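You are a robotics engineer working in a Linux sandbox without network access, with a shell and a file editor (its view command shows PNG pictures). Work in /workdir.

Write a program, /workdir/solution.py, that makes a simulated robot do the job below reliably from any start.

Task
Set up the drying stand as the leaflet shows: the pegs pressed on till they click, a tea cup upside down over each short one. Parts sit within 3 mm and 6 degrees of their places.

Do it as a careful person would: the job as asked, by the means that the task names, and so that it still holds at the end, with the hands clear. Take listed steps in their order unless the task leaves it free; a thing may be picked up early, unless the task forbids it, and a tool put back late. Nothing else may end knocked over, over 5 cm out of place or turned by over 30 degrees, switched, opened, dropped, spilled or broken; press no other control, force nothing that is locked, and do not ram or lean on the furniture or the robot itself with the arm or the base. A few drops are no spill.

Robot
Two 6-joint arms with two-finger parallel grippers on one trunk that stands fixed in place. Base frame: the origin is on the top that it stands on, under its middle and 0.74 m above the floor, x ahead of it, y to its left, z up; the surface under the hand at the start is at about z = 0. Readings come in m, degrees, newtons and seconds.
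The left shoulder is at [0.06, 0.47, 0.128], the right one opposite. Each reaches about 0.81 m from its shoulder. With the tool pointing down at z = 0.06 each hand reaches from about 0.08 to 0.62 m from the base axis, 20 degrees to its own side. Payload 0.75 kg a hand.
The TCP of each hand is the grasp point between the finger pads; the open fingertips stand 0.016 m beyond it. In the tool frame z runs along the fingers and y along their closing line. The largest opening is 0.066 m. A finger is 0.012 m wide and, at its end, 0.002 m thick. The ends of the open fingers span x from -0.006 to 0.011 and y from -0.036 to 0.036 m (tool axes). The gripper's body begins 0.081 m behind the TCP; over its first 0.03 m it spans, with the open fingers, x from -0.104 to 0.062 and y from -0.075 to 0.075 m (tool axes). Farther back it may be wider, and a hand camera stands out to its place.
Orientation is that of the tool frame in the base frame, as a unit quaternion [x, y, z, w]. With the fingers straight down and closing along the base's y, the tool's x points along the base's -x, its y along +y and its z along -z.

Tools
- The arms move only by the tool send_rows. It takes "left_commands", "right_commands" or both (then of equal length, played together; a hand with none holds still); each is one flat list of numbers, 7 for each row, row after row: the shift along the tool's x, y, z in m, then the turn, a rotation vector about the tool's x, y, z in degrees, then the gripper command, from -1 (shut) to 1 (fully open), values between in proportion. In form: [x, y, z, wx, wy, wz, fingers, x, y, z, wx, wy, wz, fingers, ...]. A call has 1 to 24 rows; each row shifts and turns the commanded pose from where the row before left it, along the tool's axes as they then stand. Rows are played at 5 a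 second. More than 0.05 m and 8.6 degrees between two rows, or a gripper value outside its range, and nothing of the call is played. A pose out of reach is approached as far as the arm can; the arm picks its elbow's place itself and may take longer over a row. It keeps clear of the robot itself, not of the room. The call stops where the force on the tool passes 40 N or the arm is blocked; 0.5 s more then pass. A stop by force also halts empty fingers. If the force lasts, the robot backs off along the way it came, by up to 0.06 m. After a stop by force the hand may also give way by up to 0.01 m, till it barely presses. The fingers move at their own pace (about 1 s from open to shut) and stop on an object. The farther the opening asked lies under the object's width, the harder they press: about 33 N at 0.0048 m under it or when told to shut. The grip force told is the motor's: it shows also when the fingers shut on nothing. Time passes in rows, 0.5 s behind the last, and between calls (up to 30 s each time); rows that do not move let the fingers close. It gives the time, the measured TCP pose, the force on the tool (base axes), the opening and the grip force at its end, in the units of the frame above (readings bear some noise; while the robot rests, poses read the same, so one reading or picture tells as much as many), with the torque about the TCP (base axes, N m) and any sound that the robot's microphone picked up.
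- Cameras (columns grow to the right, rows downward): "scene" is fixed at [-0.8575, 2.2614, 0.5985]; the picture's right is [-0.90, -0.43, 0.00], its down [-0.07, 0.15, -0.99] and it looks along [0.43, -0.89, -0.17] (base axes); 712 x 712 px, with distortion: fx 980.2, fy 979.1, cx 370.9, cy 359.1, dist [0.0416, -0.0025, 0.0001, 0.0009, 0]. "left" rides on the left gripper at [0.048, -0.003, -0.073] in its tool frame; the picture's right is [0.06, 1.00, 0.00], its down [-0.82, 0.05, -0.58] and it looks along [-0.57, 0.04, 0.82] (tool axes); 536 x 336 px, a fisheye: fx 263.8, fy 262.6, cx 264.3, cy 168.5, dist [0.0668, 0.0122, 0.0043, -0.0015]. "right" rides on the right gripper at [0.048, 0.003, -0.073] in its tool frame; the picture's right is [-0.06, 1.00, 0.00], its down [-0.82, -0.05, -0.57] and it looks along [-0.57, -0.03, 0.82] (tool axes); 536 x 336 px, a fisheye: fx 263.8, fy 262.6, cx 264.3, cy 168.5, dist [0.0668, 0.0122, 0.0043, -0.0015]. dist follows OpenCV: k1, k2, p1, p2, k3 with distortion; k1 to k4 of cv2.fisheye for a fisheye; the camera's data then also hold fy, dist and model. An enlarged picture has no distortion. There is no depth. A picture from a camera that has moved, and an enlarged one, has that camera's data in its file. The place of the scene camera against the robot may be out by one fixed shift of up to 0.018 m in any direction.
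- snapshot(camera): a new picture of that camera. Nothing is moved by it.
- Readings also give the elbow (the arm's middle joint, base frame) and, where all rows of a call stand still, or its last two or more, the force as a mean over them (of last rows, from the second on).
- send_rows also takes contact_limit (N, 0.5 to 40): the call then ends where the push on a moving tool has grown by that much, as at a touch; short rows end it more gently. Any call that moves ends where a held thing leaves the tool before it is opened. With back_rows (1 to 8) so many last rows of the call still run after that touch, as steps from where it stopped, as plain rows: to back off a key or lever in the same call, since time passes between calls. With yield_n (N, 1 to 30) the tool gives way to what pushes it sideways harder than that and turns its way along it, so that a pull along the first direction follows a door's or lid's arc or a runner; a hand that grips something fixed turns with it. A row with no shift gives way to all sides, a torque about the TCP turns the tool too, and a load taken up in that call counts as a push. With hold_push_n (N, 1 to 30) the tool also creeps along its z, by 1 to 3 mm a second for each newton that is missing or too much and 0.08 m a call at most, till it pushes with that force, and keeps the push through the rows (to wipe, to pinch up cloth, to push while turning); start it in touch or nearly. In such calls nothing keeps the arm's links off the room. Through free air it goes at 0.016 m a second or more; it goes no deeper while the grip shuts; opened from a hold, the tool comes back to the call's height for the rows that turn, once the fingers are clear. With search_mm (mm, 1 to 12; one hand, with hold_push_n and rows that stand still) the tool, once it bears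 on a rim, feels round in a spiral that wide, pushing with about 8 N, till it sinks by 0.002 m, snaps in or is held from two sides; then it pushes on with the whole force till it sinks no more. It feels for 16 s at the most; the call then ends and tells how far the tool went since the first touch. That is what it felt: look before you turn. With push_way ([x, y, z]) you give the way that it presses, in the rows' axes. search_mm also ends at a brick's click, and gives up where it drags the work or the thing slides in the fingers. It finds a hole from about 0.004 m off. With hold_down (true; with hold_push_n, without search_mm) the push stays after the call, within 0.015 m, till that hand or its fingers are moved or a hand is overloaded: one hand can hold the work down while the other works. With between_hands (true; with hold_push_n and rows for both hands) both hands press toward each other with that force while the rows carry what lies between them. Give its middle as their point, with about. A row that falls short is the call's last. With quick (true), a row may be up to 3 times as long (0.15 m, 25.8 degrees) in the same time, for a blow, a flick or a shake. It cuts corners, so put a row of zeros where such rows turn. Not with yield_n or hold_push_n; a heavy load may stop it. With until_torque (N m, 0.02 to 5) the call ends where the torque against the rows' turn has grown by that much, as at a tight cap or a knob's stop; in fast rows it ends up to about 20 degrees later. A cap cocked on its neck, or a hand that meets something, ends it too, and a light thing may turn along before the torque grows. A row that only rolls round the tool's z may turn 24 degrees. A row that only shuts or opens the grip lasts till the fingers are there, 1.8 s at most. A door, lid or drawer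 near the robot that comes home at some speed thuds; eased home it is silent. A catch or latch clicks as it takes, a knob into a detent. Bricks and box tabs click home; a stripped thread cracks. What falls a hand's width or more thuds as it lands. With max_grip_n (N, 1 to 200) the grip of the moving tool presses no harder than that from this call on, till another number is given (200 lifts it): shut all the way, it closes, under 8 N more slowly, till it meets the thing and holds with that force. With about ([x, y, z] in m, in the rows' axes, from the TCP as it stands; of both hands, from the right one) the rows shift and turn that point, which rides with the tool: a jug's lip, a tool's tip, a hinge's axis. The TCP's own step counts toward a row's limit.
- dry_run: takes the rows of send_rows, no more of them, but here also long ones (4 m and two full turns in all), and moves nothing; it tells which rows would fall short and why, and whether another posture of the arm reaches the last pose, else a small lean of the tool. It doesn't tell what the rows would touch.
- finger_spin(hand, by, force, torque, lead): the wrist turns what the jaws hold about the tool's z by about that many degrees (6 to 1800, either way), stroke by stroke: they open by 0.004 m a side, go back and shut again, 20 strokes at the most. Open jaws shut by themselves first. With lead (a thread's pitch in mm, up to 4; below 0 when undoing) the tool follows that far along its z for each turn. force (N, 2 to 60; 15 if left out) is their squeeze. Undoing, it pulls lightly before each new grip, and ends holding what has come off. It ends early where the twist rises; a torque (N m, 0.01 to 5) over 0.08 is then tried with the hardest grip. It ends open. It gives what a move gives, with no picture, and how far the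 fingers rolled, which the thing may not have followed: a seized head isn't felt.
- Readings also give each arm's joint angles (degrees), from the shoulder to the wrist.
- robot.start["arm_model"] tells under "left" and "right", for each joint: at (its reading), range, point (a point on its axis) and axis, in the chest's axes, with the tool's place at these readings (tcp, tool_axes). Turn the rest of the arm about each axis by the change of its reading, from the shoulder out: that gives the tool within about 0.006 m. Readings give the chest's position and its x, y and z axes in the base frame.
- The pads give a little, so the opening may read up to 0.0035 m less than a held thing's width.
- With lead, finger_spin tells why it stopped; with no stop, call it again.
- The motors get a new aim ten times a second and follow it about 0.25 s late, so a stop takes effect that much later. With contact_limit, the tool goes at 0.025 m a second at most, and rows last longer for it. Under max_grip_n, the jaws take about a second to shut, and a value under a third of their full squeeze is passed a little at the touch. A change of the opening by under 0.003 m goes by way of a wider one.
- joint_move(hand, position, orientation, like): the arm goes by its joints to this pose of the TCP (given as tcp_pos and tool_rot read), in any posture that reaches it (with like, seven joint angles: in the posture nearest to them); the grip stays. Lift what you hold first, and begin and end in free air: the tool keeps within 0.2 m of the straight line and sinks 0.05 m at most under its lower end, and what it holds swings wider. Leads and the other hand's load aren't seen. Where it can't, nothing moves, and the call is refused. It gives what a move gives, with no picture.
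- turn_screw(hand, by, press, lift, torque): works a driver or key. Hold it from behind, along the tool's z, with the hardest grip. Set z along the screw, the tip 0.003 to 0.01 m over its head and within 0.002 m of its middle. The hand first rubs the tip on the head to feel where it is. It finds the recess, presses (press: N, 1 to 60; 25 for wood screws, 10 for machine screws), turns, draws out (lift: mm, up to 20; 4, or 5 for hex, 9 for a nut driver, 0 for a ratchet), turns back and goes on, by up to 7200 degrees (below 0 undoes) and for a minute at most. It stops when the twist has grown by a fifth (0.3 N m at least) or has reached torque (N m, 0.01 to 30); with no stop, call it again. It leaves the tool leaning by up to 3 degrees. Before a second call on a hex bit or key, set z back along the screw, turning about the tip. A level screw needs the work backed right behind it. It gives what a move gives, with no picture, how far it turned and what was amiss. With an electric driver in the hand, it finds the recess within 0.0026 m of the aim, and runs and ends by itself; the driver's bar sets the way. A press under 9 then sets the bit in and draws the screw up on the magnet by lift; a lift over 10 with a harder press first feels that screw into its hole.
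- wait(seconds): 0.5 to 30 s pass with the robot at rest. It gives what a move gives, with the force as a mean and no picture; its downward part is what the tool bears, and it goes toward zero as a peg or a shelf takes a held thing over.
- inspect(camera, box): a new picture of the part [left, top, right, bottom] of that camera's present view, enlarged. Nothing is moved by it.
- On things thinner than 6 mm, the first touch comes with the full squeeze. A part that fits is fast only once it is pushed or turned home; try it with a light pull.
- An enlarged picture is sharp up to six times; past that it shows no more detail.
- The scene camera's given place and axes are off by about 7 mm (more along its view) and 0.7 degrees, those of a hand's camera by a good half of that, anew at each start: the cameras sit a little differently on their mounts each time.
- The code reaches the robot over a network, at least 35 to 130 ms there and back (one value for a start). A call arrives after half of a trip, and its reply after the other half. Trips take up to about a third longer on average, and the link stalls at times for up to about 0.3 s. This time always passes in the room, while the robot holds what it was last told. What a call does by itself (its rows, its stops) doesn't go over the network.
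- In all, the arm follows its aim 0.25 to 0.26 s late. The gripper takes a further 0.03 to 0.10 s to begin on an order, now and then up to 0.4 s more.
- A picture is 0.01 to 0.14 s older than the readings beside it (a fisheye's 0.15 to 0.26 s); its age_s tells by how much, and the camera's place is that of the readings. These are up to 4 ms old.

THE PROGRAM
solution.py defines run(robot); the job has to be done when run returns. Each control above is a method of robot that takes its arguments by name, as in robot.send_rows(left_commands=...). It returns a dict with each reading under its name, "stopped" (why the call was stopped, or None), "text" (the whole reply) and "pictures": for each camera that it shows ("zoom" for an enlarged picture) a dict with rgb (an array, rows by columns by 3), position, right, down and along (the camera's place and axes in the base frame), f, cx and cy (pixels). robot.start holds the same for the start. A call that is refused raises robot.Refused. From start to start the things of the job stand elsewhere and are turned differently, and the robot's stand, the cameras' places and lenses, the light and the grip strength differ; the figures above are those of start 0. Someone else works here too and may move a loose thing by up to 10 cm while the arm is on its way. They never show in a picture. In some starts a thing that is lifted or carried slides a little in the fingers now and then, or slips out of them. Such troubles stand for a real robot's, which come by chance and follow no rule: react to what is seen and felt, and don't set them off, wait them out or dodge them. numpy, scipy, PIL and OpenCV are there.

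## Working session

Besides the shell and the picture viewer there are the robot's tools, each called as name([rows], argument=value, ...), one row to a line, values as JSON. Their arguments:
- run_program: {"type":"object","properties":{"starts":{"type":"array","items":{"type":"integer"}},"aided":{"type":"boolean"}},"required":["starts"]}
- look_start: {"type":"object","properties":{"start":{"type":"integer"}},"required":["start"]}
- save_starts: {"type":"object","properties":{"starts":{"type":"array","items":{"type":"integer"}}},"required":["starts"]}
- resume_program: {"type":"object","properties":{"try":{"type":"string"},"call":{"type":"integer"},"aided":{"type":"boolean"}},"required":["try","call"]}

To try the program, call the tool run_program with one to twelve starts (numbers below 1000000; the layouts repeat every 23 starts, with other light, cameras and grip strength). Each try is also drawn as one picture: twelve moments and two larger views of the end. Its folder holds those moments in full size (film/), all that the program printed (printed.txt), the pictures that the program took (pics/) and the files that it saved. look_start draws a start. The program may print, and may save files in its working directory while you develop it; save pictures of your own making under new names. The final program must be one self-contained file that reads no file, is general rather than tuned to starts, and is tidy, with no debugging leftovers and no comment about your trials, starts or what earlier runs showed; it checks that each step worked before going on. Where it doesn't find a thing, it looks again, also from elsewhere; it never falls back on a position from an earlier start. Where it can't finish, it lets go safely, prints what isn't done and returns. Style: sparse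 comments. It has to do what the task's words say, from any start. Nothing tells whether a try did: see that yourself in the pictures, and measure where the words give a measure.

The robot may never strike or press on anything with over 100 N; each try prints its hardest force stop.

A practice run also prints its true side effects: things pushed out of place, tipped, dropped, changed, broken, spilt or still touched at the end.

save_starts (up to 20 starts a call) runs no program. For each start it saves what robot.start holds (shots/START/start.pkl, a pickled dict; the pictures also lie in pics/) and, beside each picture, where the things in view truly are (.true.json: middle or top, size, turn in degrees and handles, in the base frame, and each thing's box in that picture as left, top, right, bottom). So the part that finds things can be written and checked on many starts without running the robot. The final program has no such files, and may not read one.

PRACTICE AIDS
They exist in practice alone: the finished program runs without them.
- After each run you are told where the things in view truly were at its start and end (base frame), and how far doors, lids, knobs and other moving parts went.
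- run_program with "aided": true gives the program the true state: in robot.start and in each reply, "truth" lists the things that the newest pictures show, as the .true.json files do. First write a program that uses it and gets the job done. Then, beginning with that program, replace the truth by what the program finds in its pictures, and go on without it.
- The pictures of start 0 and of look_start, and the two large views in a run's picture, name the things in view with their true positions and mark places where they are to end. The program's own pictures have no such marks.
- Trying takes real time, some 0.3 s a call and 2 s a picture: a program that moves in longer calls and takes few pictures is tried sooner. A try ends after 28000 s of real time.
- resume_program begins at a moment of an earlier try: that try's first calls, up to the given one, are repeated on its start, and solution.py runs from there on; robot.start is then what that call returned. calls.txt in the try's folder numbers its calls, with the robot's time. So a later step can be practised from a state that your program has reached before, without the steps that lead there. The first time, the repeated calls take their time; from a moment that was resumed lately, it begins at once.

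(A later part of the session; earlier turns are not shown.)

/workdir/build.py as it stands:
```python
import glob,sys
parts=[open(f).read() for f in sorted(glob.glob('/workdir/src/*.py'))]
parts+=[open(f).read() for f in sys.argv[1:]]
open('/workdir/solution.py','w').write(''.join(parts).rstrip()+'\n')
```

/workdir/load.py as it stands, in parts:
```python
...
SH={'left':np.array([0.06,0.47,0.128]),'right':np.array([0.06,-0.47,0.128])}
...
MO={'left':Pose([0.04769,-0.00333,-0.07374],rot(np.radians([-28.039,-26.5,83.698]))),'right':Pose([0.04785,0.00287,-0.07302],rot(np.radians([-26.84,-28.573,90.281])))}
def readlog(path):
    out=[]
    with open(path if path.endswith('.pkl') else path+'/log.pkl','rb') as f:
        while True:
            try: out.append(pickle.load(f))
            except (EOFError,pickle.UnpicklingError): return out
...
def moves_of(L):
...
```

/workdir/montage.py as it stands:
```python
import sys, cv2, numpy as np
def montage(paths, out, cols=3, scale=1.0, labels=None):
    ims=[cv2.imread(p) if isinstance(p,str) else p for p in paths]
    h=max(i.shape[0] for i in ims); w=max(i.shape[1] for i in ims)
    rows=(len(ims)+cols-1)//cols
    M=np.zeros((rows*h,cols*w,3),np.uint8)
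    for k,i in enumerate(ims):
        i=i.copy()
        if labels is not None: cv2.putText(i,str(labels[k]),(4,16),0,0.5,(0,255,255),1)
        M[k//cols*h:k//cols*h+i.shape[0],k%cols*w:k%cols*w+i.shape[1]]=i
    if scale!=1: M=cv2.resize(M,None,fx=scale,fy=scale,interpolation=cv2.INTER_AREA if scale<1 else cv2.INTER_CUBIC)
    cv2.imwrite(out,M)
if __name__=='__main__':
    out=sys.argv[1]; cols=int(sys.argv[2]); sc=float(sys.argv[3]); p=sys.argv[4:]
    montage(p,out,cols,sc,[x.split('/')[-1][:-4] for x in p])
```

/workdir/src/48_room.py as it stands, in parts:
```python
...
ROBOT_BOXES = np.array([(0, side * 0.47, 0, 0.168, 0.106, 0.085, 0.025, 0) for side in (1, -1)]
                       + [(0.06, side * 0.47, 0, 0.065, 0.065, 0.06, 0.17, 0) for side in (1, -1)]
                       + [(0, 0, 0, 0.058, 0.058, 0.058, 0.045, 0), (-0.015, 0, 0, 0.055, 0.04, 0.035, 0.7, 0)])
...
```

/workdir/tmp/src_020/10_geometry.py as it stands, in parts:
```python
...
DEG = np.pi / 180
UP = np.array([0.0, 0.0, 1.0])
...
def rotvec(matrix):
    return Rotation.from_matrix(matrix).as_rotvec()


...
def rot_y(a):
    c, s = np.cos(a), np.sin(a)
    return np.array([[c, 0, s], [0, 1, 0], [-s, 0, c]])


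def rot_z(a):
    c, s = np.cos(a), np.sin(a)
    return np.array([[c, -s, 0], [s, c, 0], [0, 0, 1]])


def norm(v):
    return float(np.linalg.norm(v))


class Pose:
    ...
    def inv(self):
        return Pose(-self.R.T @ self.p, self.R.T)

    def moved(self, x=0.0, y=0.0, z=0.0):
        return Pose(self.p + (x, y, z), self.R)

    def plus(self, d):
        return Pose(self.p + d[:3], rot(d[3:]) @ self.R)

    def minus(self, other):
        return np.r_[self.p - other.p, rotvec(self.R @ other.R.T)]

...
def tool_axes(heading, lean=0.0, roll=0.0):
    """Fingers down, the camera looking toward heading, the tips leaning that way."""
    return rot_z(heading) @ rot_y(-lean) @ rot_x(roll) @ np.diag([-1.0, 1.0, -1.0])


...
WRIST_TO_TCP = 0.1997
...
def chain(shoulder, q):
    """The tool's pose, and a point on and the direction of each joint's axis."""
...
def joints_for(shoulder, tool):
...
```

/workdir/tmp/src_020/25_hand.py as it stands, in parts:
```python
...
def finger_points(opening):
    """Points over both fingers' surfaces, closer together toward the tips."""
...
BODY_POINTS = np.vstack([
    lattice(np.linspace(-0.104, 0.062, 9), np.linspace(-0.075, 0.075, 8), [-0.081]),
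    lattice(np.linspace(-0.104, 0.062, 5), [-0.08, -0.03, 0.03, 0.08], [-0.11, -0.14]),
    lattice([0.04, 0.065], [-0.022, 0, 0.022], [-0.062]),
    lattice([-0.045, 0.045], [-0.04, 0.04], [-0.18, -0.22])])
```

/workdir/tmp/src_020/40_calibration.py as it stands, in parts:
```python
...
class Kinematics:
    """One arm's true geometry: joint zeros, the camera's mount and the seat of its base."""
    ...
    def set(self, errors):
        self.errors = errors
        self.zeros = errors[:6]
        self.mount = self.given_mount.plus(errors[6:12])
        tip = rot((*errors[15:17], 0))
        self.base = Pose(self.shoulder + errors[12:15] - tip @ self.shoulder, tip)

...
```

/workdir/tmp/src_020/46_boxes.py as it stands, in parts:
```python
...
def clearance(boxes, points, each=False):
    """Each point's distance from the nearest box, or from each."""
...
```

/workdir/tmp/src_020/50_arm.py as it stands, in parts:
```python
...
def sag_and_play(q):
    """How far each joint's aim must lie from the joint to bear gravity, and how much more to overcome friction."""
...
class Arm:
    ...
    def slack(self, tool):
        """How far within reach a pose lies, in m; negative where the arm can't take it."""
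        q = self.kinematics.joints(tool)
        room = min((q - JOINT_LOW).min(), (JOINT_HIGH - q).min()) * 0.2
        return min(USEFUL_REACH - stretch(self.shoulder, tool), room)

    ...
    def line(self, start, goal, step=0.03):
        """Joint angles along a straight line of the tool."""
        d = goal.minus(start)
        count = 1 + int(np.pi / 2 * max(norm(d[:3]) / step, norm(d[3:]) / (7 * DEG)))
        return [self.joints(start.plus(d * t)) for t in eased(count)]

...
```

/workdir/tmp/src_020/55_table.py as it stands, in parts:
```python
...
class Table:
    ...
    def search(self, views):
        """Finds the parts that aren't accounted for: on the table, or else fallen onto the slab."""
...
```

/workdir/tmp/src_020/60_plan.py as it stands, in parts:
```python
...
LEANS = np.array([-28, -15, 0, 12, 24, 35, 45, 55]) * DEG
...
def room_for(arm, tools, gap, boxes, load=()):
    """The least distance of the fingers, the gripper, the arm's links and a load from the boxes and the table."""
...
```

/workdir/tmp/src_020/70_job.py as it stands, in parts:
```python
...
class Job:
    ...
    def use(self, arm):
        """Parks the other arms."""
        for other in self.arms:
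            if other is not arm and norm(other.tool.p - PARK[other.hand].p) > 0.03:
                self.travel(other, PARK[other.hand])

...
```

View /workdir/runs/022_start119/film.png

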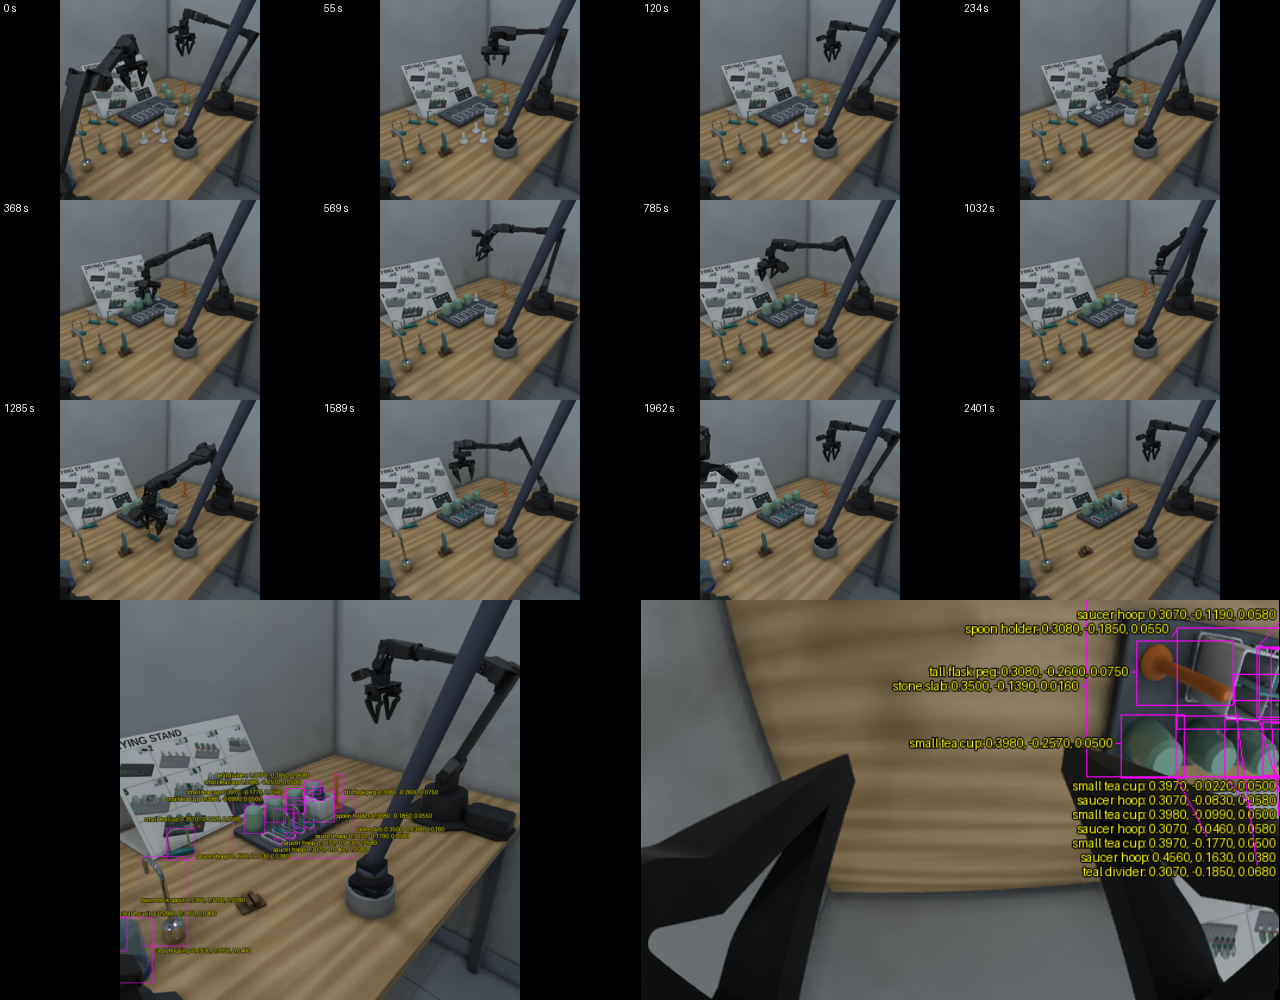

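```bash
cd /workdir; python - <<'EOF'
from load import *
for d,rng in (('runs/016_start78',range(133,146)),('runs/016_start73',range(243,250))):
  L=readlog(d)
  for i in rng:
    n,kw,r=L[i]
    if 'time_s' in r: print(i,n,len(kw.get('right_commands',[]))//7,r['time_s'],r['right_tcp_pos'],r['right_joint angles'],r['right_elbow'],r['right_contact_force'],[l for l in r['text'].split('\n') if 'leant' in l or 'reach' in l])
EOF
grep -n -E "^[A-Za-z]| PLAN| GIVE UP" runs/016_start78/trace.txt | cut -c1-150 | head -12
cat > dev/guard.py <<'EOF'


import pickle
def run(robot):
    job = Job(robot)
    job.use(None)
    rng = np.random.default_rng(int(abs(robot.start["left_tcp_pos"][0] * 1e4 + robot.start["right_tcp_pos"][1] * 1e7)))
    out = []
    for n in range(900):
        arm = job.arms[n % 2]
        side = 1 if arm.hand == "left" else -1
        while True:
            own = rng.random() < 0.6
            centre = arm.shoulder[:2] if own else np.zeros(2)
            a = rng.uniform(-110, 110) * DEG
            way = np.array([np.cos(a), np.sin(a), 0])
            axes = tool_axes(rng.uniform(-np.pi, np.pi), rng.choice(LEANS))
            z = rng.uniform(0.02, 0.09) if rng.random() < 0.75 else rng.uniform(0.09, 0.25)
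            if rng.random() < 0.5:
                far, near = Pose(np.r_[centre, z] + way * 0.27, axes), Pose(np.r_[centre, z] + way * (0.12 if own else 0.05), axes)
            else:
                r = rng.uniform(0.12, 0.22) if own else rng.uniform(0.07, 0.18)
                far, near = Pose(np.r_[centre, 0.17] + way * r, axes), Pose(np.r_[centre, 0.02] + way * r, axes)
            if arm.slack(far) > 0.005 and arm.slack(near) > -0.01 and room_for(arm, [far], 0.066, ROBOT_BOXES) > 0.02:
                break
        b = joints_for(arm.shoulder, far)
        poses = [chain(arm.shoulder, arm.aim + (b - arm.aim) * t)[0] for t in np.linspace(0, 1, 9)]
        poses += [far.plus(near.minus(far) * t) for t in np.linspace(0, 1, 16)[1:]]
        grip = float(rng.choice([1, 1, 0.2, -0.25]))
        rows = [[*(p.inv() * o).p, *rotvec((p.inv() * o).R) / DEG, grip] for p, o in zip(poses, poses[1:])]
        try:
            r = robot.dry_run(**{arm.hand + "_commands": np.ravel(rows).tolist()})
        except robot.Refused as e:
            r = {"text": "REFUSED " + str(e)}
        out.append((arm.hand, grip, [(p.p, p.R) for p in poses], {k: v for k, v in r.items() if k != "pictures"}))
        if n < 4:
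            print(out[-1][-1])
    pickle.dump(out, open("guard.pkl", "wb"))
EOF
python build.py dev/guard.py
```

```text
134 send_rows 0 308.5 [0.2931, -0.4792, 0.2619] [-3.5, -22.9, 0.0, 106.4, 1.4, 97.4, -6.3] [-0.0027, -0.4657, 0.4279] [1.5, 0.1, -0.6] []
136 send_rows 0 312.1 [0.2932, -0.4792, 0.2621] [-3.5, -22.9, 0.0, 106.4, 1.4, 97.4, -6.3] [-0.0027, -0.4657, 0.4279] [2.0, -0.6, -0.1] []
138 send_rows 0 316.8 [0.2931, -0.4792, 0.2623] [-3.5, -22.9, 0.0, 106.4, 1.4, 97.4, -6.3] [-0.0027, -0.4657, 0.4279] [1.3, 0.2, 0.6] []
139 send_rows 24 331.1 [0.0941, -0.2825, 0.1051] [79.2, -36.3, 0.0, 146.6, 0.6, 58.6, 1.5] [0.0351, -0.5957, 0.4059] [0.4, -1.8, 7.5] ['the right upper arm leant on something, up to 19 N']
140 send_rows 2 332.1 [0.0941, -0.2826, 0.1046] [79.2, -36.3, 0.0, 146.7, 0.6, 58.5, 1.5] [0.0351, -0.5957, 0.4059] [0.4, -2.3, 7.4] []
142 send_rows 5 333.7 [0.1003, -0.2665, 0.0437] [78.9, -23.5, 0.0, 152.1, -0.1, 40.4, 2.4] [0.0468, -0.5318, 0.4268] [-1.8, 0.4, 8.3] []
143 send_rows 1 334.9 [0.1001, -0.2666, 0.043] [78.9, -23.5, 0.0, 152.2, -0.1, 40.2, 2.4] [0.0468, -0.5318, 0.4268] [0.9, -4.5, 12.6] []
144 send_rows 3 336.0 [0.0999, -0.266, 0.0738] [78.9, -28.3, 0.0, 148.4, 0.0, 49.0, 2.3] [0.0416, -0.5574, 0.4179] [1.3, 1.6, -10.2] []
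145 send_rows 19 340.4 [0.4207, -0.0687, 0.1041] [46.4, 31.3, 0.0, 68.9, 4.7, 69.0, -18.6] [0.2019, -0.3216, 0.3549] [-5.3, -5.3, 2.1] []
243 send_rows 14 461.3 [0.2329, -0.5032, 0.09] [-27.8, -12.0, 0.0, 135.8, 15.2, 80.0, 29.1] [0.0566, -0.4696, 0.4354] [0.6, -2.0, 5.6] []
245 send_rows 5 463.0 [0.2222, -0.4807, 0.0397] [-24.0, -7.8, 0.0, 144.1, 17.8, 67.2, 28.3] [0.0741, -0.476, 0.4337] [0.9, -2.4, 5.5] ["right hand out of reach, approached as far as the arm can: row 5 (row 5: the arm would meet the robot's body; short by 0.005 m and 0.0 degrees)"]
246 send_rows 2 463.9 [0.2229, -0.4826, 0.0367] [-24.5, -7.2, 0.0, 144.1, 17.8, 66.5, 27.3] [0.0822, -0.4786, 0.4354] [1.2, 0.6, 6.6] []
247 send_rows 3 465.1 [0.2235, -0.4829, 0.0354] [-24.5, -6.9, 0.0, 144.2, 17.9, 66.0, 27.1] [0.0819, -0.4802, 0.4316] [1.4, -0.9, 6.0] []
248 send_rows 1 466.8 [0.2225, -0.4824, 0.0339] [-24.5, -6.5, 0.0, 144.2, 17.8, 66.0, 27.2] [0.0838, -0.4815, 0.4303] [0.5, -0.1, 0.4] []
249 send_rows 3 468.0 [0.2245, -0.4826, 0.0667] [-24.4, -12.3, 0.0, 141.4, 17.1, 73.7, 29.9] [0.0573, -0.4662, 0.4325] [-0.5, -1.0, -9.8] []
29: PLAN short peg left cost 0.4 lean -15 turn 0 [0.431 0.145 0.   ] tilt 0 -> 0 [0.417 0.011 0.02 ] 115.2
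51: PLAN short peg right cost 0.2 lean 12 turn 0 [ 0.157 -0.263  0.   ] tilt 0 -> 1 [ 0.419 -0.067  0.02 ] 73.2
59: GIVE UP 199.1 [ 0.157 -0.261  0.04 ] 0.0001 time_s: 199.1 left_tcp_pos: [0.303, 0.4533, 0.3113] left_tool_rot: [0.019, 0.999, 0.033, 0.012] left_c
61:Looking again: the short peg is not between the fingers
151: PLAN short peg right cost 0.2 lean 12 turn 0 [ 0.099 -0.268  0.   ] tilt 0 -> 1 [ 0.419 -0.067  0.02 ] 274.6
172: PLAN short peg right cost 0.0 lean 0 turn 0 [ 0.175 -0.346  0.   ] tilt 0 -> 2 [ 0.421 -0.145  0.02 ] 354.5
197: PLAN short peg right cost 0.0 lean 0 turn 0 [ 0.054 -0.127  0.   ] tilt 0 -> 3 [ 0.423 -0.223  0.02 ] 387.2
217: PLAN cup right cost 0.9 lean -15 turn 0 [ 0.464 -0.35  -0.   ] tilt 0 -> 0 [0.417 0.011 0.02 ] 419.5
257: PLAN cup right cost 0.2 lean 12 turn 0 [ 0.34  -0.413  0.   ] tilt 0 -> 1 [ 0.419 -0.067  0.02 ] 471.3
284: PLAN cup right cost 0.0 lean 0 turn 0 [ 0.551 -0.3   -0.   ] tilt 0 -> 2 [ 0.421 -0.145  0.02 ] 518.3
309: PLAN cup right cost 0.0 lean 0 turn 0 [ 0.35 -0.32 -0.  ] tilt 0 -> 3 [ 0.423 -0.223  0.02 ] 557.7
335: PLAN hoop left cost 1.4 lean 24 turn 90 [ 0.262  0.182 -0.   ] tilt 0 -> 0 [ 0.33  -0.089  0.02 ] 316.8
```

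run_program(starts=[119,1], aided=true)

```text
start 119: the program ran to its end; ended at 101 s after 905 calls; force stops 0; side effects: none; picture: runs/023_start119/film.png
truly, at the start (base frame, m): 
truly, at the end (base frame, m): 
{'stopped': None, 'text': 'every row is in reach', 'every row is in reach': '', 'truth': []}
{'stopped': None, 'text': "right hand would fall short: row 20, 21, 22, 23 (row 20: the arm would meet the robot's body; short by 0.013 m and 0.0 degrees; no clear posture reaches the last pose from here)", 'right hand would fall short': "row 20, 21, 22, 23 (row 20: the arm would meet the robot's body; short by 0.013 m and 0.0 degrees; no clear posture reaches the last pose from here)", 'truth': []}
{'stopped': None, 'text': "left hand would fall short: row 22, 23 (row 22: the arm would meet the robot's body; short by 0.008 m and 0.0 degrees; no clear posture reaches the last pose from here)", 'left hand would fall short': "row 22, 23 (row 22: the arm would meet the robot's body; short by 0.008 m and 0.0 degrees; no clear posture reaches the last pose from here)", 'truth': []}
{'stopped': None, 'text': 'every row is in reach', 'every row is in reach': '', 'truth': []}

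start 1: the program ran to its end; ended at 67 s after 904 calls; force stops 0; side effects: none; picture: runs/023_start1/film.png
truly, at the start (base frame, m): stone slab middle [0.387, -0.123, 0.016], turned -89.0 degrees; small tea cup middle [0.332, -0.367, 0.03], turned 104.0 degrees; saucer hoop middle [0.406, 0.25, 0.038], turned -92.0 degrees; small tea cup middle [0.277, -0.48, 0.03], turned 100.0 degrees; saucer hoop middle [0.331, 0.108, 0.038], turned -70.0 degrees; small tea cup middle [0.49, -0.359, 0.03], turned 73.0 degrees; saucer hoop middle [0.575, 0.157, 0.038], turned -110.0 degrees; small tea cup middle [0.446, -0.438, 0.03], turned 87.0 degrees; saucer hoop middle [0.43, 0.073, 0.038], turned -105.0 degrees; spoon holder middle [0.308, -0.579, 0.035], turned -42.0 degrees; teal divider middle [0.25, 0.166, 0.05], turned -54.0 degrees; short peg middle [0.178, 0.008, 0.024], turned -89.0 degrees; short peg middle [0.237, -0.203, 0.024], turned 98.0 degrees; short peg middle [0.12, -0.168, 0.024], turned 40.0 degrees; short peg middle [0.222, 0.078, 0.024], turned 51.0 degrees; tall flask peg middle [0.081, -0.325, 0.055], turned -109.0 degrees
truly, at the end (base frame, m): stone slab middle [0.387, -0.123, 0.016], turned -89.0 degrees; small tea cup middle [0.332, -0.367, 0.03], turned 104.0 degrees; saucer hoop middle [0.406, 0.25, 0.038], turned -92.0 degrees; small tea cup middle [0.277, -0.48, 0.03], turned 100.0 degrees; saucer hoop middle [0.331, 0.108, 0.038], turned -70.0 degrees; small tea cup middle [0.49, -0.359, 0.03], turned 73.0 degrees; saucer hoop middle [0.575, 0.157, 0.038], turned -110.0 degrees; small tea cup middle [0.446, -0.438, 0.03], turned 87.0 degrees; saucer hoop middle [0.43, 0.073, 0.038], turned -105.0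 degrees; spoon holder middle [0.308, -0.579, 0.035], turned -42.0 degrees; teal divider middle [0.25, 0.166, 0.05], turned -54.0 degrees; short peg middle [0.178, 0.008, 0.024], turned -89.0 degrees; short peg middle [0.237, -0.203, 0.024], turned 98.0 degrees; short peg middle [0.12, -0.168, 0.024], turned 40.0 degrees; short peg middle [0.222, 0.078, 0.024], turned 51.0 degrees; tall flask peg middle [0.081, -0.325, 0.055], turned -109.0 degrees
ure reaches the last pose from here)", 'right hand would fall short': "row 20, 21, 22, 23 (row 20: the arm would meet the robot's body; short by 0.012 m and 0.0 degrees; no clear posture reaches the last pose from here)", 'truth': [{'name': 'stone slab', 'centre': [0.387, -0.123, 0.016], 'size': [0.32, 0.18, 0.032], 'yaw': -89.0, 'tilt': 0, 'foot_top_z': [0.0, 0.032]}, {'name': 'small tea cup', 'centre': [0.332, -0.367, 0.03], 'size': [0.054, 0.053, 0.06], 'yaw': 104.0, 'tilt': 180, 'foot_top_z': [0.0, 0.06]}, {'name': 'saucer hoop', 'centre': [0.406, 0.25, 0.038], 'size': [0.016, 0.064, 0.075], 'yaw': -92.0, 'tilt': 0, 'foot_top_z': [0.0, 0.075]}, {'name': 'small tea cup', 'centre': [0.277, -0.48, 0.03], 'size': [0.054, 0.053, 0.06], 'yaw': 100.0, 'tilt': 180, 'foot_top_z': [0.0, 0.06]}, {'name': 'saucer hoop', 'centre': [0.331, 0.108, 0.038], 'size': [0.016, 0.064, 0.075], 'yaw': -70.0, 'tilt': 0, 'foot_top_z': [0.0, 0.075]}, {'name': 'small tea cup', 'centre': [0.49, -0.359, 0.03], 'size': [0.054, 0.053, 0.06], 'yaw': 73.0, 'tilt': 180, 'foot_top_z': [0.0, 0.06]}, {'name': 'saucer hoop', 'centre': [0.575, 0.157, 0.038], 'size': [0.016, 0.064, 0.075], 'yaw': -110.0, 'tilt': 0, 'foot_top_z': [0.0, 0.075]}, {'name': 'small tea cup', 'centre': [0.446, -0.438, 0.03], 'size': [0.054, 0.053, 0.06], 'yaw': 87.0, 'tilt': 180, 'foot_top_z':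 [0.0, 0.06]}, {'name': 'saucer hoop', 'centre': [0.43, 0.073, 0.038], 'size': [0.016, 0.064, 0.075], 'yaw': -105.0, 'tilt': 0, 'foot_top_z': [0.0, 0.075]}, {'name': 'spoon holder', 'centre': [0.308, -0.579, 0.035], 'size': [0.056, 0.07, 0.07], 'yaw': -42.0, 'tilt': 0, 'foot_top_z': [0.0, 0.07]}, {'name': 'teal divider', 'centre': [0.25, 0.166, 0.05], 'size': [0.003, 0.049, 0.088], 'yaw': -54.0, 'tilt': 0, 'foot_top_z': [0.006, 0.094]}, {'name': 'short peg', 'centre': [0.178, 0.008, 0.024], 'size': [0.039, 0.039, 0.048], 'yaw': -89.0, 'tilt': 0, 'foot_top_z': [0.0, 0.048]}, {'name': 'short peg', 'centre': [0.237, -0.203, 0.024], 'size': [0.039, 0.039, 0.048], 'yaw': 98.0, 'tilt': 0, 'foot_top_z': [0.0, 0.048]}, {'name': 'short peg', 'centre': [0.12, -0.168, 0.024], 'size': [0.039, 0.039, 0.048], 'yaw': 40.0, 'tilt': 0, 'foot_top_z': [0.0, 0.048]}, {'name': 'short peg', 'centre': [0.222, 0.078, 0.024], 'size': [0.039, 0.039, 0.048], 'yaw': 51.0, 'tilt': 0, 'foot_top_z': [0.0, 0.048]}, {'name': 'tall flask peg', 'centre': [0.081, -0.325, 0.055], 'size': [0.039, 0.039, 0.11], 'yaw': -109.0, 'tilt': 0, 'foot_top_z': [0.0, 0.11]}]}
```

```bash
cd /workdir; export OMP_NUM_THREADS=1 OPENBLAS_NUM_THREADS=1; cat > t64.py <<'EOF'
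from load import *
import re, collections
D=pickle.load(open('runs/023_start119/guard.pkl','rb'))+pickle.load(open('runs/023_start1/guard.pkl','rb'))
C=collections.Counter(); B=[]; FREE=[]
for h,g,poses,r in D:
    P=[Pose(*p) for p in poses]; t=r['text']
    m=re.search(r'\(row (\d+): ([^;]*); short by ([\d.]+) m and ([\d.]+) deg',t)
    if not m: C[t[:50]]+=1; FREE+=[(h,g,p) for p in P[8::3]]; continue
    k=int(m[1]); C[m[2],k>8]+=1
    if k>8 and 'body' in m[2]:
        d=P[k].p-P[k-1].p; B.append((h,g,P[k].moved(*(-d/norm(d)*float(m[3]))),float(m[3]),norm(d))); FREE+=[(h,g,p) for p in P[8:k:3]]
pickle.dump(([(h,g,b.p,b.R,s,st) for h,g,b,s,st in B],[(h,g,b.p,b.R) for h,g,b in FREE]),open('tmp/guard.pkl','wb'))
for k,c in C.most_common(): print(c,k)
print(len(B),len(FREE))
class A: pass
rows=[]
for h,g,b,s,st in B:
    gap=(g+1)/2*0.066; F=b(finger_points(round(gap,4))); Bd=b(BODY_POINTS)
    cf=clearance(ROBOT_BOXES,F,each=True).min(1); cb=clearance(ROBOT_BOXES,Bd,each=True).min(1)
    own=norm(b.p[:2]-SH[h][:2])<norm(b.p[:2])
    rows.append((own,g,min(cf.min(),cb.min()-0.004),cf.min(),cb.min(),cf.argmin(),cb.argmin(),b.p[2],s,st,np.degrees(joints_for(SH[h],b)[2])))
R=np.array(rows)
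for own in (1,0):
    for g in (1,0.2,-0.25):
        S=R[(R[:,0]==own)&(R[:,1]==g)]; print(own,g,len(S),np.percentile(S[:,2]*1e3,[0,5,25,50,75,90,95,99,100]).round(1))
S=R[R[:,2].argsort()[::-1]][:25]; print((S*[1,1,1e3,1e3,1e3,1,1,1e3,1e3,1e3,1]).round(1))
EOF
python t64.py
```

```text
1043 ("the arm would meet the robot's body", True)
753 every row is in reach
4 ('joint 6 at its end (1 is at the shoulder)', True)
1043 8916
1 1 414 [-58.2 -30.9  -6.2   8.5  17.8  25.2  28.8  37.3  47.3]
1 0.2 224 [-49.6 -35.7  -8.4   8.7  17.7  25.5  30.8  37.7  54.3]
1 -0.25 188 [-57.1 -34.9  -6.2  10.   20.8  28.   31.1  42.1  51.3]
0 1 117 [-43.9 -43.7 -41.4 -37.6 -31.6 -25.  -18.7  -3.8  -3.6]
0 0.2 42 [-44.  -43.1 -41.3 -38.3 -30.4 -23.3 -20.  -12.5  -8.9]
0 -0.25 58 [-43.8 -43.4 -40.8 -37.9 -31.2 -22.6 -17.7  -1.    0.4]
[[  1.    0.2  54.3  56.8  58.3   2.    2.  100.   10.   10.   44.7]
 [  1.   -0.2  51.3  52.4  55.3   1.    3.   87.   13.   10.   45.1]
 [  1.   -0.2  48.5  48.5  61.    0.    2.   86.8   8.   10.   44.3]
 [  1.    1.   47.3  47.3  51.9   1.    3.   88.8  10.   10.   45.1]
 [  1.    0.2  44.7  44.7  51.7   2.    2.  104.    4.   10.   46.8]
 [  1.    1.   43.6  43.6  55.1   2.    2.  101.   11.   10.   45.6]
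 [  1.    1.   43.1  43.1  51.7   1.    3.   84.3   9.   10.   45.8]
 [  1.    1.   41.3  41.3  52.7   0.    2.   81.2  13.   10.   44.6]
 [  1.   -0.2  41.1  41.1  46.7   2.    2.  110.   10.   10.   48.3]
 [  1.    0.2  37.8  51.9  41.8   2.    2.   99.1   9.   10.   48.1]
 [  1.    1.   37.4  44.6  41.4   1.    3.   85.6   7.   10.   47.2]
 [  1.    0.2  37.3  41.9  41.3   3.    3.   92.    7.   10.   49.5]
 [  1.    1.   36.9  44.1  40.9   1.    3.   85.6   4.   10.   47.4]
 [  1.   -0.2  36.6  38.1  40.6   0.    2.   74.    9.   10.   50.1]
 [  1.   -0.2  36.3  36.3  41.9   1.    3.   63.9   7.   10.   47. ]
 [  1.   -0.2  36.   49.1  40.    1.    3.   83.1  13.   10.   47.6]
 [  1.    0.2  36.   41.9  40.    2.    2.   87.8   6.   10.   49.6]
 [  1.    1.   36.   45.7  40.    0.    2.   83.5  10.   10.   49.2]
 [  1.   -0.2  35.8  49.3  39.8   2.    2.  105.    5.   10.   48.3]
 [  1.    1.   35.4  35.4  39.6   3.    3.   89.7  12.   10.   48.6]
 [  1.    1.   35.2  35.2  40.7   3.    3.  101.   11.   10.   48.8]
 [  1.   -0.2  34.7  34.7  40.1   0.    2.   70.7   9.   10.   50.4]
 [  1.    0.2  34.4  44.1  38.4   0.    2.   76.6  13.   10.   50.2]
 [  1.    0.2  34.1  35.9  38.1   3.    3.  106.    6.   10.   51.9]
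 [  1.    0.2  33.3  43.7  37.3   3.    3.   96.    6.   10.   49.2]]
```

```bash
cd /workdir; export OMP_NUM_THREADS=1 OPENBLAS_NUM_THREADS=1; cat > t65.py <<'EOF'
from load import *
out=[]
for d in sorted(glob.glob('runs/01[5-9]_start*')+glob.glob('runs/020_start*')):
    if not (os.path.exists(d+'/log.pkl') and os.path.exists(d+'/state.pkl')): continue
    c=pickle.load(open(d+'/state.pkl','rb'))
    if c['room'] is None: continue
    wall=c['room'][1][1]+c['room'][1][4]; back=c['room'][0][0]-c['room'][0][3]
    L=readlog(d); K=Kinematics(SH['right'],MO['right']); K.set(c['right']); best=(9,)
    for m in moves_of(L):
        if m['h']!='right': continue
        for a in m['A']:
            q=a-sag_and_play(a)[0]+K.zeros
            corner=SH['right']+rot_z(q[0])@rot_y(q[1])@(0,0,0.3); elbow=chain(SH['right'],q)[1][2]
            if corner[1]-wall<best[0]: best=(corner[1]-wall,elbow[1]-wall,m['i'],'leant' in m['r']['text'],np.degrees(q[:2]).round())
    out.append((best,d,wall,back))
out.sort(key=lambda o:o[0][0])
for o in out[:14]: print(np.round(o[0][:2],3),o[0][2:],o[1],round(o[2],3),round(o[3],3))
print(np.unique(np.round([o[2] for o in out],3),return_counts=True))
EOF
python t65.py
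```

```text
[0.002 0.047] (139, True, array([ 80., -40.])) runs/016_start78 -0.664 0.74
[0.017 0.065] (287, False, array([ 93., -35.])) runs/020_start107 -0.66 0.736
[0.017 0.066] (385, False, array([ 94., -35.])) runs/017_start84 -0.66 0.736
[0.026 0.075] (365, False, array([ 78., -34.])) runs/020_start118 -0.66 0.74
[0.027 0.075] (302, False, array([ 78., -34.])) runs/019_start95 -0.66 0.74
[0.028 0.077] (306, False, array([ 78., -33.])) runs/016_start72 -0.66 0.74
[0.032 0.077] (74, False, array([ 68., -35.])) runs/019_start101 -0.664 0.736
[0.033 0.078] (190, False, array([ 67., -36.])) runs/018_start9 -0.664 0.74
[0.034 0.082] (96, False, array([ 76., -33.])) runs/019_start98 -0.664 0.732
[0.034 0.082] (187, False, array([ 77., -33.])) runs/018_start6 -0.664 0.736
[0.044 0.088] (419, False, array([ 80., -41.])) runs/015_start47 -0.708 0.744
[0.045 0.09 ] (280, False, array([ 88., -40.])) runs/020_start110 -0.708 0.736
[0.045 0.09 ] (347, False, array([ 80., -41.])) runs/015_start70 -0.708 0.744
[0.045 0.09 ] (623, False, array([ 80., -41.])) runs/017_start93 -0.708 0.744
(array([-0.8  , -0.764, -0.76 , -0.756, -0.72 , -0.716, -0.712, -0.708, -0.668, -0.664, -0.66 ]), array([ 3,  8, 13,  3,  1,  3,  5,  8,  3, 11, 10]))
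```

```bash
cd /workdir; export OMP_NUM_THREADS=1 OPENBLAS_NUM_THREADS=1; cat > t66.py <<'EOF'
from load import *
B,F=pickle.load(open('tmp/guard.pkl','rb'))
B=[(h,g,Pose(p,R)) for h,g,p,R,s,st in B if norm(p[:2]-SH[h][:2])<norm(p[:2])]
# shoulder axis points in the tool frame / wrist radius
im=np.full((1000,1500,3),255,np.uint8)
for h,g,b in B:
    w=b.p-b.R[:,2]*WRIST_TO_TCP-SH[h]; q=joints_for(SH[h],b)
    col=tuple(int(c) for c in cv2.applyColorMap(np.uint8([[np.clip((b.p[2]-0.02)/0.15,0,1)*255]]),cv2.COLORMAP_JET)[0,0])
    s=b.inv()(SH[h]*(1,1,0)+UP*0.128)
    cv2.circle(im,(int(250+s[0]*1000),int(250-s[1]*1000)),2,col,-1)
    cv2.circle(im,(int(750+s[0]*1000),int(150-s[2]*1000)),2,col,-1)
    cv2.circle(im,(int(1250+s[1]*1000),int(150-s[2]*1000)),2,col,-1)
    cv2.circle(im,(int(20+np.hypot(*w[:2])*2000),int(900-w[2]*1400)),2,col,-1)
    t=b.p-SH[h]; cv2.circle(im,(int(520+np.hypot(*t[:2])*2000),int(950-b.p[2]*1600)),2,col,-1)
    cv2.circle(im,(int(1000+(np.degrees(q[2])-30)*10),int(950-np.degrees(q[4])*3.5)),2,col,-1)
for k in range(-2,3):
    for cx in (250,750,1250): cv2.line(im,(cx+100*k,0),(cx+100*k,480),(200,200,200))
    cv2.line(im,(0,250+100*k),(1500,250+100*k),(200,200,200))
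for k in range(5):
    for x0 in (20,520,1000): cv2.line(im,(x0+100*k,520),(x0+100*k,1000),(200,200,200))
cv2.imwrite('tmp/g.png',im)
EOF
python t66.py
```

```text
(no output)
```

View /workdir/tmp/g.png

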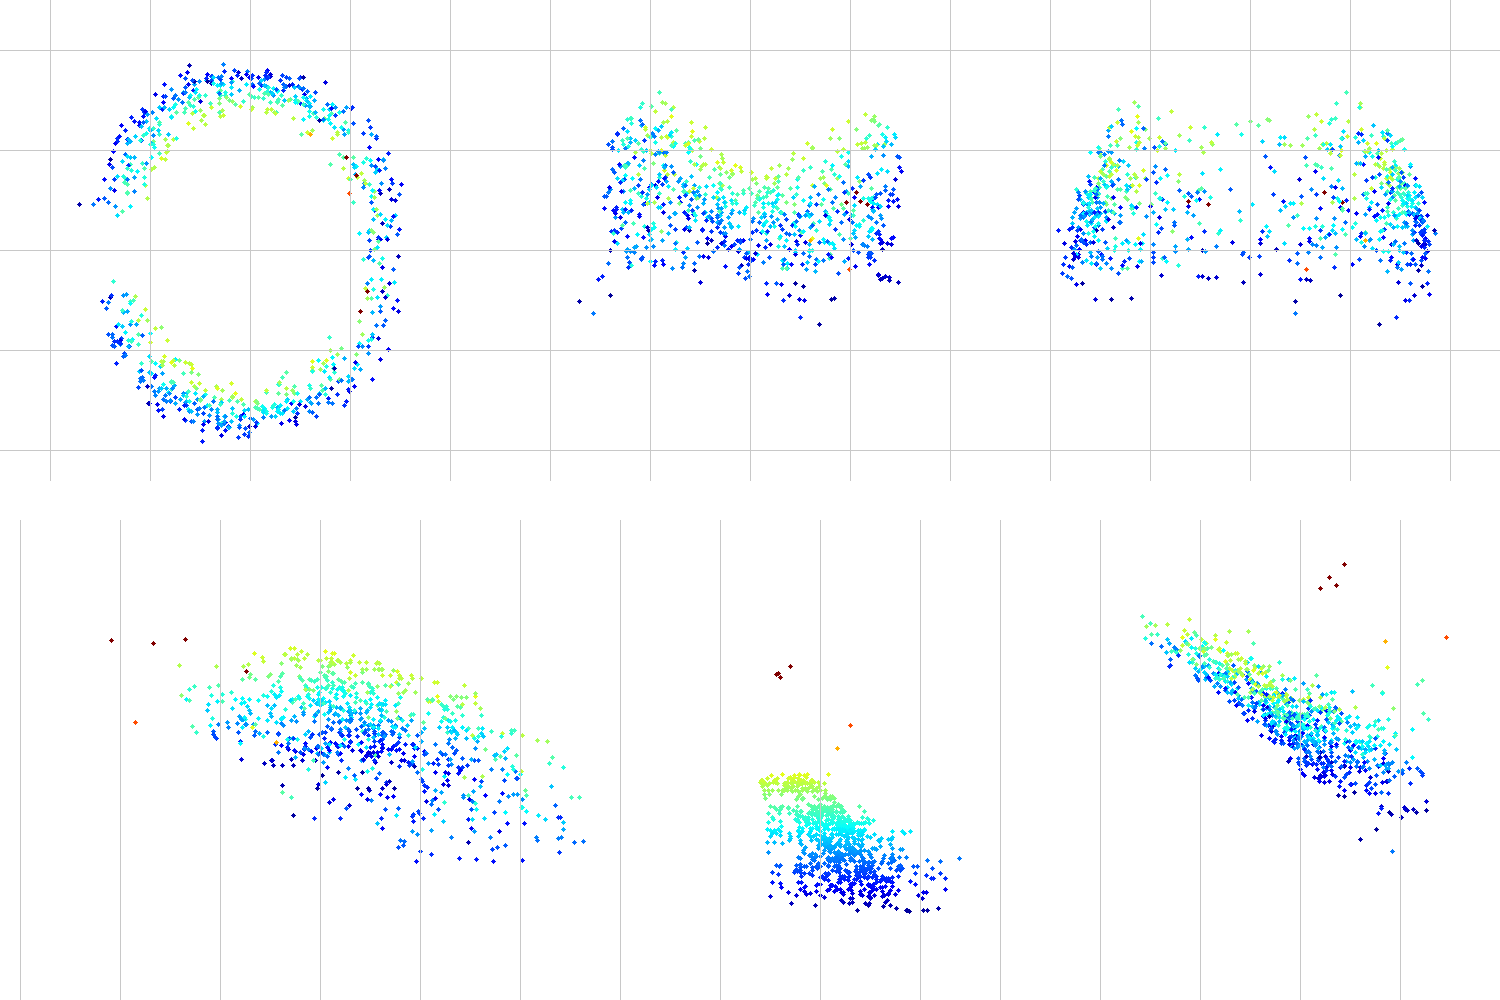

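```bash
cd /workdir; export OMP_NUM_THREADS=1 OPENBLAS_NUM_THREADS=1; cat > t67.py <<'EOF'
from load import *
from scipy.optimize import least_squares
B,F=pickle.load(open('tmp/guard.pkl','rb'))
own=lambda h,p: norm(p[:2]-SH[h][:2])<norm(p[:2])
B=[(h,g,Pose(p,R)) for h,g,p,R,s,st in B if own(h,p)]
F=[(h,g,Pose(p,R)) for h,g,p,R in F if own(h,p)]
def pts(S,mode):
    out=[]
    for h,g,b in S:
        gap=0.066 if 'open' in mode else round((g+1)/2*0.066,4)
        P=finger_points(gap)
        if 'body' in mode: P=np.vstack([P,BODY_POINTS])
        out.append(b(P)-SH[h]*(1,1,0))
    return np.array(out)
def dist(x,P):
    box=[(x[0],0,0,x[1],x[2],x[3],x[4],0)]
    return (clearance(box,P.reshape(-1,3)).reshape(len(P),-1).min(1)-x[5]).astype(float)
for mode in ('open','gap','open body'):
    P=pts(B,mode)
    for x0 in ([0,0.09,0.09,0.04,0.08,0.02],[-0.05,0.14,0.08,0.01,0.07,0.02]):
        r=least_squares(lambda x:dist(x,P)*1e3,x0,diff_step=None,x_scale=0.01,loss='soft_l1',f_scale=3,jac=lambda x:np.array([(dist(x+d,P)-dist(x-d,P))*1e3/1e-3 for d in np.eye(6)*5e-4]).T)
        print(mode,r.x.round(4),np.percentile(dist(r.x,P)*1e3,[0,1,5,25,50,75,95,99,100]).round(1),'free',np.percentile(dist(r.x,pts(F,mode))*1e3,[0,0.1,1,5]).round(1))
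EOF
python t67.py
```

```text
open [-0.012  0.188  0.171  0.157  0.153 -0.066] [-17.6 -14.5  -9.6  -2.8   0.1   2.6   6.7  24.8  74.2] free [-15.2 -13.3  -4.8   2.8]
open [-0.012  0.176  0.159  0.146  0.142 -0.055] [-17.6 -14.5  -9.6  -2.8   0.1   2.6   6.7  24.8  74.2] free [-15.2 -13.3  -4.8   2.8]
gap [-0.006  0.161  0.152  0.14   0.128 -0.041] [-18.9 -14.9 -10.4  -3.4  -0.2   3.9  10.7  22.4  73.6] free [-18.8 -14.4  -6.5   2.8]
gap [-0.093  0.373  0.276  0.264  0.252 -0.166] [-27.  -15.2 -10.8  -3.7   0.1   3.8  10.4  22.   74.9] free [-25.  -14.9  -6.9   2.3]
open body [-0.004  0.13   0.12   0.103  0.105 -0.018] [-30.2 -16.8 -11.1  -3.    0.    2.7   7.1  17.3  72.4] free [-41.2 -18.1  -7.8   1.8]
open body [-0.004  0.132  0.122  0.105  0.106 -0.019] [-30.1 -16.9 -11.   -3.    0.    2.7   7.   17.3  72.5] free [-41.5 -18.1  -7.8   1.7]
```

```bash
cd /workdir; export OMP_NUM_THREADS=1 OPENBLAS_NUM_THREADS=1; cat > t68.py <<'EOF'
from load import *
from scipy.optimize import least_squares
B,F=pickle.load(open('tmp/guard.pkl','rb'))
own=lambda h,p: norm(p[:2]-SH[h][:2])<norm(p[:2])
def arr(S): 
    S=[s for s in S if own(s[0],s[2]) and s[2][2]<0.12]
    return np.array([s[2]-SH[s[0]]*(1,1,0) for s in S]),np.array([s[3] for s in S]),np.array([s[1] for s in S])
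b=arr(B); f=arr(F)
def dist(x,S,n):
    p,R,g=S; sp=x[5:5+4*n].reshape(n,4); c=np.vstack([sp[:,:3],sp[:,:3]*(1,-1,1)]); r=np.r_[sp[:,3],sp[:,3]]
    P=np.einsum('nij,kj->nki',R,c)+p[:,None]
    cx,a,bb,corner,top=x[:5]
    u,v=np.abs(P[...,0]-cx)-a+corner,np.abs(P[...,1])-bb+corner
    side=np.hypot(np.maximum(u,0),np.maximum(v,0))+np.minimum(np.maximum(u,v),0)-corner; over=P[...,2]-top
    d=np.where((side>0)&(over>0),np.hypot(side,over),np.maximum(side,over))
    return (d-r).min(1)
rng=np.random.default_rng(0)
for n in (2,3,4,5):
    best=None
    for k in range(10):
        sp=np.array([(0.003,0.035,0.01,0.02),(0,0.06,-0.05,0.03),(0.05,0.02,-0.07,0.03),(-0.02,0.05,-0.08,0.03),(-0.05,0.0,-0.09,0.03)])[:n]+rng.normal(0,0.008,(n,4))
        x0=np.r_[np.array([-0.01,0.09,0.08,0.06,0.06])+rng.normal(0,0.01,5),sp.ravel()]
        r=least_squares(lambda x:np.r_[dist(x,b,n)*1e3,(x-x0)*20],x0,x_scale=0.01,loss='soft_l1',f_scale=2,max_nfev=60)
        if best is None or r.cost<best.cost: best=r
    r=best; print(n,(r.x[:5]*1e3).round(),(r.x[5:].reshape(n,4)*1e3).round().tolist(),np.percentile(dist(r.x,b,n)*1e3,[0,1,5,25,50,75,95,99,100]).round(1),'free',np.percentile(dist(r.x,f,n)*1e3,[0,0.1,1,5]).round(1))
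    e=dist(r.x,b,n)*1e3; print([e[b[2]==g].mean().round(1) for g in (1,0.2,-0.25)])
EOF
python t68.py
```

```text
2 [-7. 84. 75. 66. 72.] [[1.0, 32.0, -12.0, 55.0], [-2.0, 34.0, -72.0, 76.0]] [-13.7 -11.5  -8.4  -3.1  -0.1   2.9   7.6  11.8  38.1] free [-15.  -10.5  -5.3   1.5]
[np.float64(0.0), np.float64(-0.2), np.float64(-0.1)]
3 [-6. 95. 87. 77. 76.] [[0.0, 32.0, -9.0, 41.0], [-9.0, 29.0, -83.0, 70.0], [18.0, 56.0, -41.0, 28.0]] [-19.2 -11.   -8.4  -2.8   0.1   2.7   6.7  10.4  24.6] free [-13.4 -11.3  -5.1   1.2]
[np.float64(-0.2), np.float64(-0.1), np.float64(-0.1)]
4 [ -7. 114. 105.  95.  84.] [[2.0, 33.0, 8.0, 13.0], [-1.0, 35.0, -26.0, 27.0], [27.0, 62.0, -44.0, 3.0], [-13.0, 21.0, -101.0, 64.0]] [-21.9 -10.7  -7.5  -2.8   0.1   2.5   5.7   8.9  18.1] free [-18.4 -13.4  -4.7   1.4]
[np.float64(-0.3), np.float64(-0.1), np.float64(-0.4)]
5 [ -6. 112. 103.  94.  84.] [[2.0, 33.0, 6.0, 15.0], [-0.0, 35.0, -27.0, 28.0], [12.0, 44.0, -67.0, 30.0], [-26.0, 67.0, -38.0, 0.0], [-99.0, -8.0, -59.0, -3.0]] [-13.9 -10.7  -7.7  -2.6   0.1   2.3   5.9   9.4  17.5] free [-15.4 -10.8  -4.    2.4]
[np.float64(-0.3), np.float64(-0.2), np.float64(-0.3)]
```

```bash
cd /workdir; export OMP_NUM_THREADS=1 OPENBLAS_NUM_THREADS=1; cat ed.py; cat > t69.py <<'EOF'
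from load import *
L=readlog('runs/022_start128'); m=L[0][2]['arm_model']['right']; print({k:m[k] for k in ('at','range')})
E=[];lo=np.full(6,9.);hi=-lo
for d in sorted(glob.glob('runs/019_start*')+glob.glob('runs/020_start*')):
    L=readlog(d)
    for m in moves_of(L):
        lo=np.minimum(lo,m['A'].min(0)); hi=np.maximum(hi,m['A'].max(0))
        if len(m['A'])>3 and np.abs(m['A'][-1]-m['A'][-3]).max()<1e-6 and not m['stop']:
            E.append(np.degrees(m['A'][-1]-sag_and_play(m['q1'])[0]-m['q1']))
E=np.abs(E); print(len(E)); print(np.percentile(E,[50,99,99.9,100],axis=0)); print(np.degrees(lo),np.degrees(hi))
import re
T=np.array([[float(v) for v in re.search(r'\[(.*)\]',l)[1].split()] for d in glob.glob('runs/019_start*')+glob.glob('runs/020_start*') for l in open(d+'/trace.txt') if l.startswith('  travel')])
print(len(T),np.percentile(np.linalg.norm(T[:,:3],axis=1),[50,90,99,99.9,100]),np.percentile(np.linalg.norm(T[:,3:],axis=1),[50,90,99,99.9,100]))
EOF
python t69.py; sed -n 183,215p runs/022_start119/trace.txt | grep travel
```

```text
def sub(p,*pairs):
    p='/workdir/'+p; s=open(p).read()
    for a,b in pairs:
        assert s.count(a)==1,(p,a,s.count(a)); s=s.replace(a,b)
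    open(p,'w').write(s)
def cut(p,a,b,new):
    p='/workdir/'+p; s=open(p).read(); i=s.index(a); j=s.index(b,i) if b else len(s); open(p,'w').write(s[:i]+new+s[j:])
{'at': [10.49, -11.61, 0.0, 93.87, 0.14, 98.29, 10.31], 'range': [[-175.0, 175.0], [-104.0, 70.0], [0.0, 0.0], [2.0, 178.0], [-175.0, 175.0], [-105.0, 126.0], [-175.0, 175.0]]}
2254
[[0.146 0.966 0.443 0.123 0.253 0.197]
 [0.653 1.746 1.52  0.639 0.952 0.917]
 [1.065 2.15  2.32  0.992 1.271 1.273]
 [1.27  3.208 4.481 1.22  2.192 1.486]]
[ -92.205  -43.961  -73.125  -58.254   17.202 -165.273] [108.981  54.703  63.243  68.388 124.571 163.214]
2012 [1.631 3.023 5.421 7.145 9.908] [0.3   0.458 0.699 0.837 1.049]
  travel right [-0.3 -0.2 33.9  0.3  0.7 -0.5] 390.2
  travel right [ 2.8  0.7 32.3 -0.   0.9  0.3] 394.2
  travel right [34.1 -9.1 89.8  5.9 -1.1 -7.7] 399.6
  travel right [ 10.4 -32.5 133.6 -32.9 -32.9 -29.4] 400.8
  travel right [  81.  -203.6   54.   -46.4   -8.    36.5] 402.8
  travel right [ 168.7 -235.2  152.6  -51.9   14.9  102.4] 404.9
  travel right [  68.4 -155.1   31.9  -19.6   20.7   75.8] 413.1
  travel right [ 110.9 -260.    25.2    1.6   15.6  118.9] 420.5
  travel right [ 237.2 -168.    17.4   17.4    1.6  148. ] 428.8
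  travel right [224.6  42.6 -28.8   7.8  14.2 170.5] 438.8
  travel right [ 121.5 -164.6  -23.7    7.9  -26.8  117.5] 450.1
  travel right [245.6  81.9   1.6  -7.8  27.1 -93.4] 460.2
  travel right [222.8 132.8  14.6  34.  -12.1 175.2] 463.8
  travel right [ 61.6 116.9   5.3  24.5  15.2  98.2] 466.9
  travel right [201.7 -68.  -46.3   6.8  -5.1  63.1] 473.3
  travel left [-0.4 -0.1  0.7 -0.2 -0.2  0.1] 476.9
  travel left [ 0.6 -0.4 -1.3  0.1  0.1 -0.1] 479.6
  travel left [-0.3 -0.4  0.3  0.1  0.1  0.4] 483.8
  travel left [ 0.  -0.2 -1.7  0.2  0.1 -0. ] 487.1
  travel left [-0.1 -0.4 -0.  -0.  -0.2 -0. ] 491.5
  travel left [ 0.6 -0.6 -0.6 -0.1 -0.  -0.3] 494.8
  travel left [ 0.2  0.   0.4 -0.1 -0.1  0. ] 498.9
  travel left [ 0.1 -0.7  1.  -0.5  0.   0.1] 503.1
  travel left [-0.2 -0.6  0.   0.  -0.1 -0.3] 508.0
  travel left [-0.   0.1 -0.6  0.1  0.1 -0.2] 511.4
  travel left [ 0.  -1.5  0.9 -0.2 -0.  -0. ] 516.4
  travel right [270.8 -20.7 -95.6   1.1  -7.2  92.7] 522.7
```

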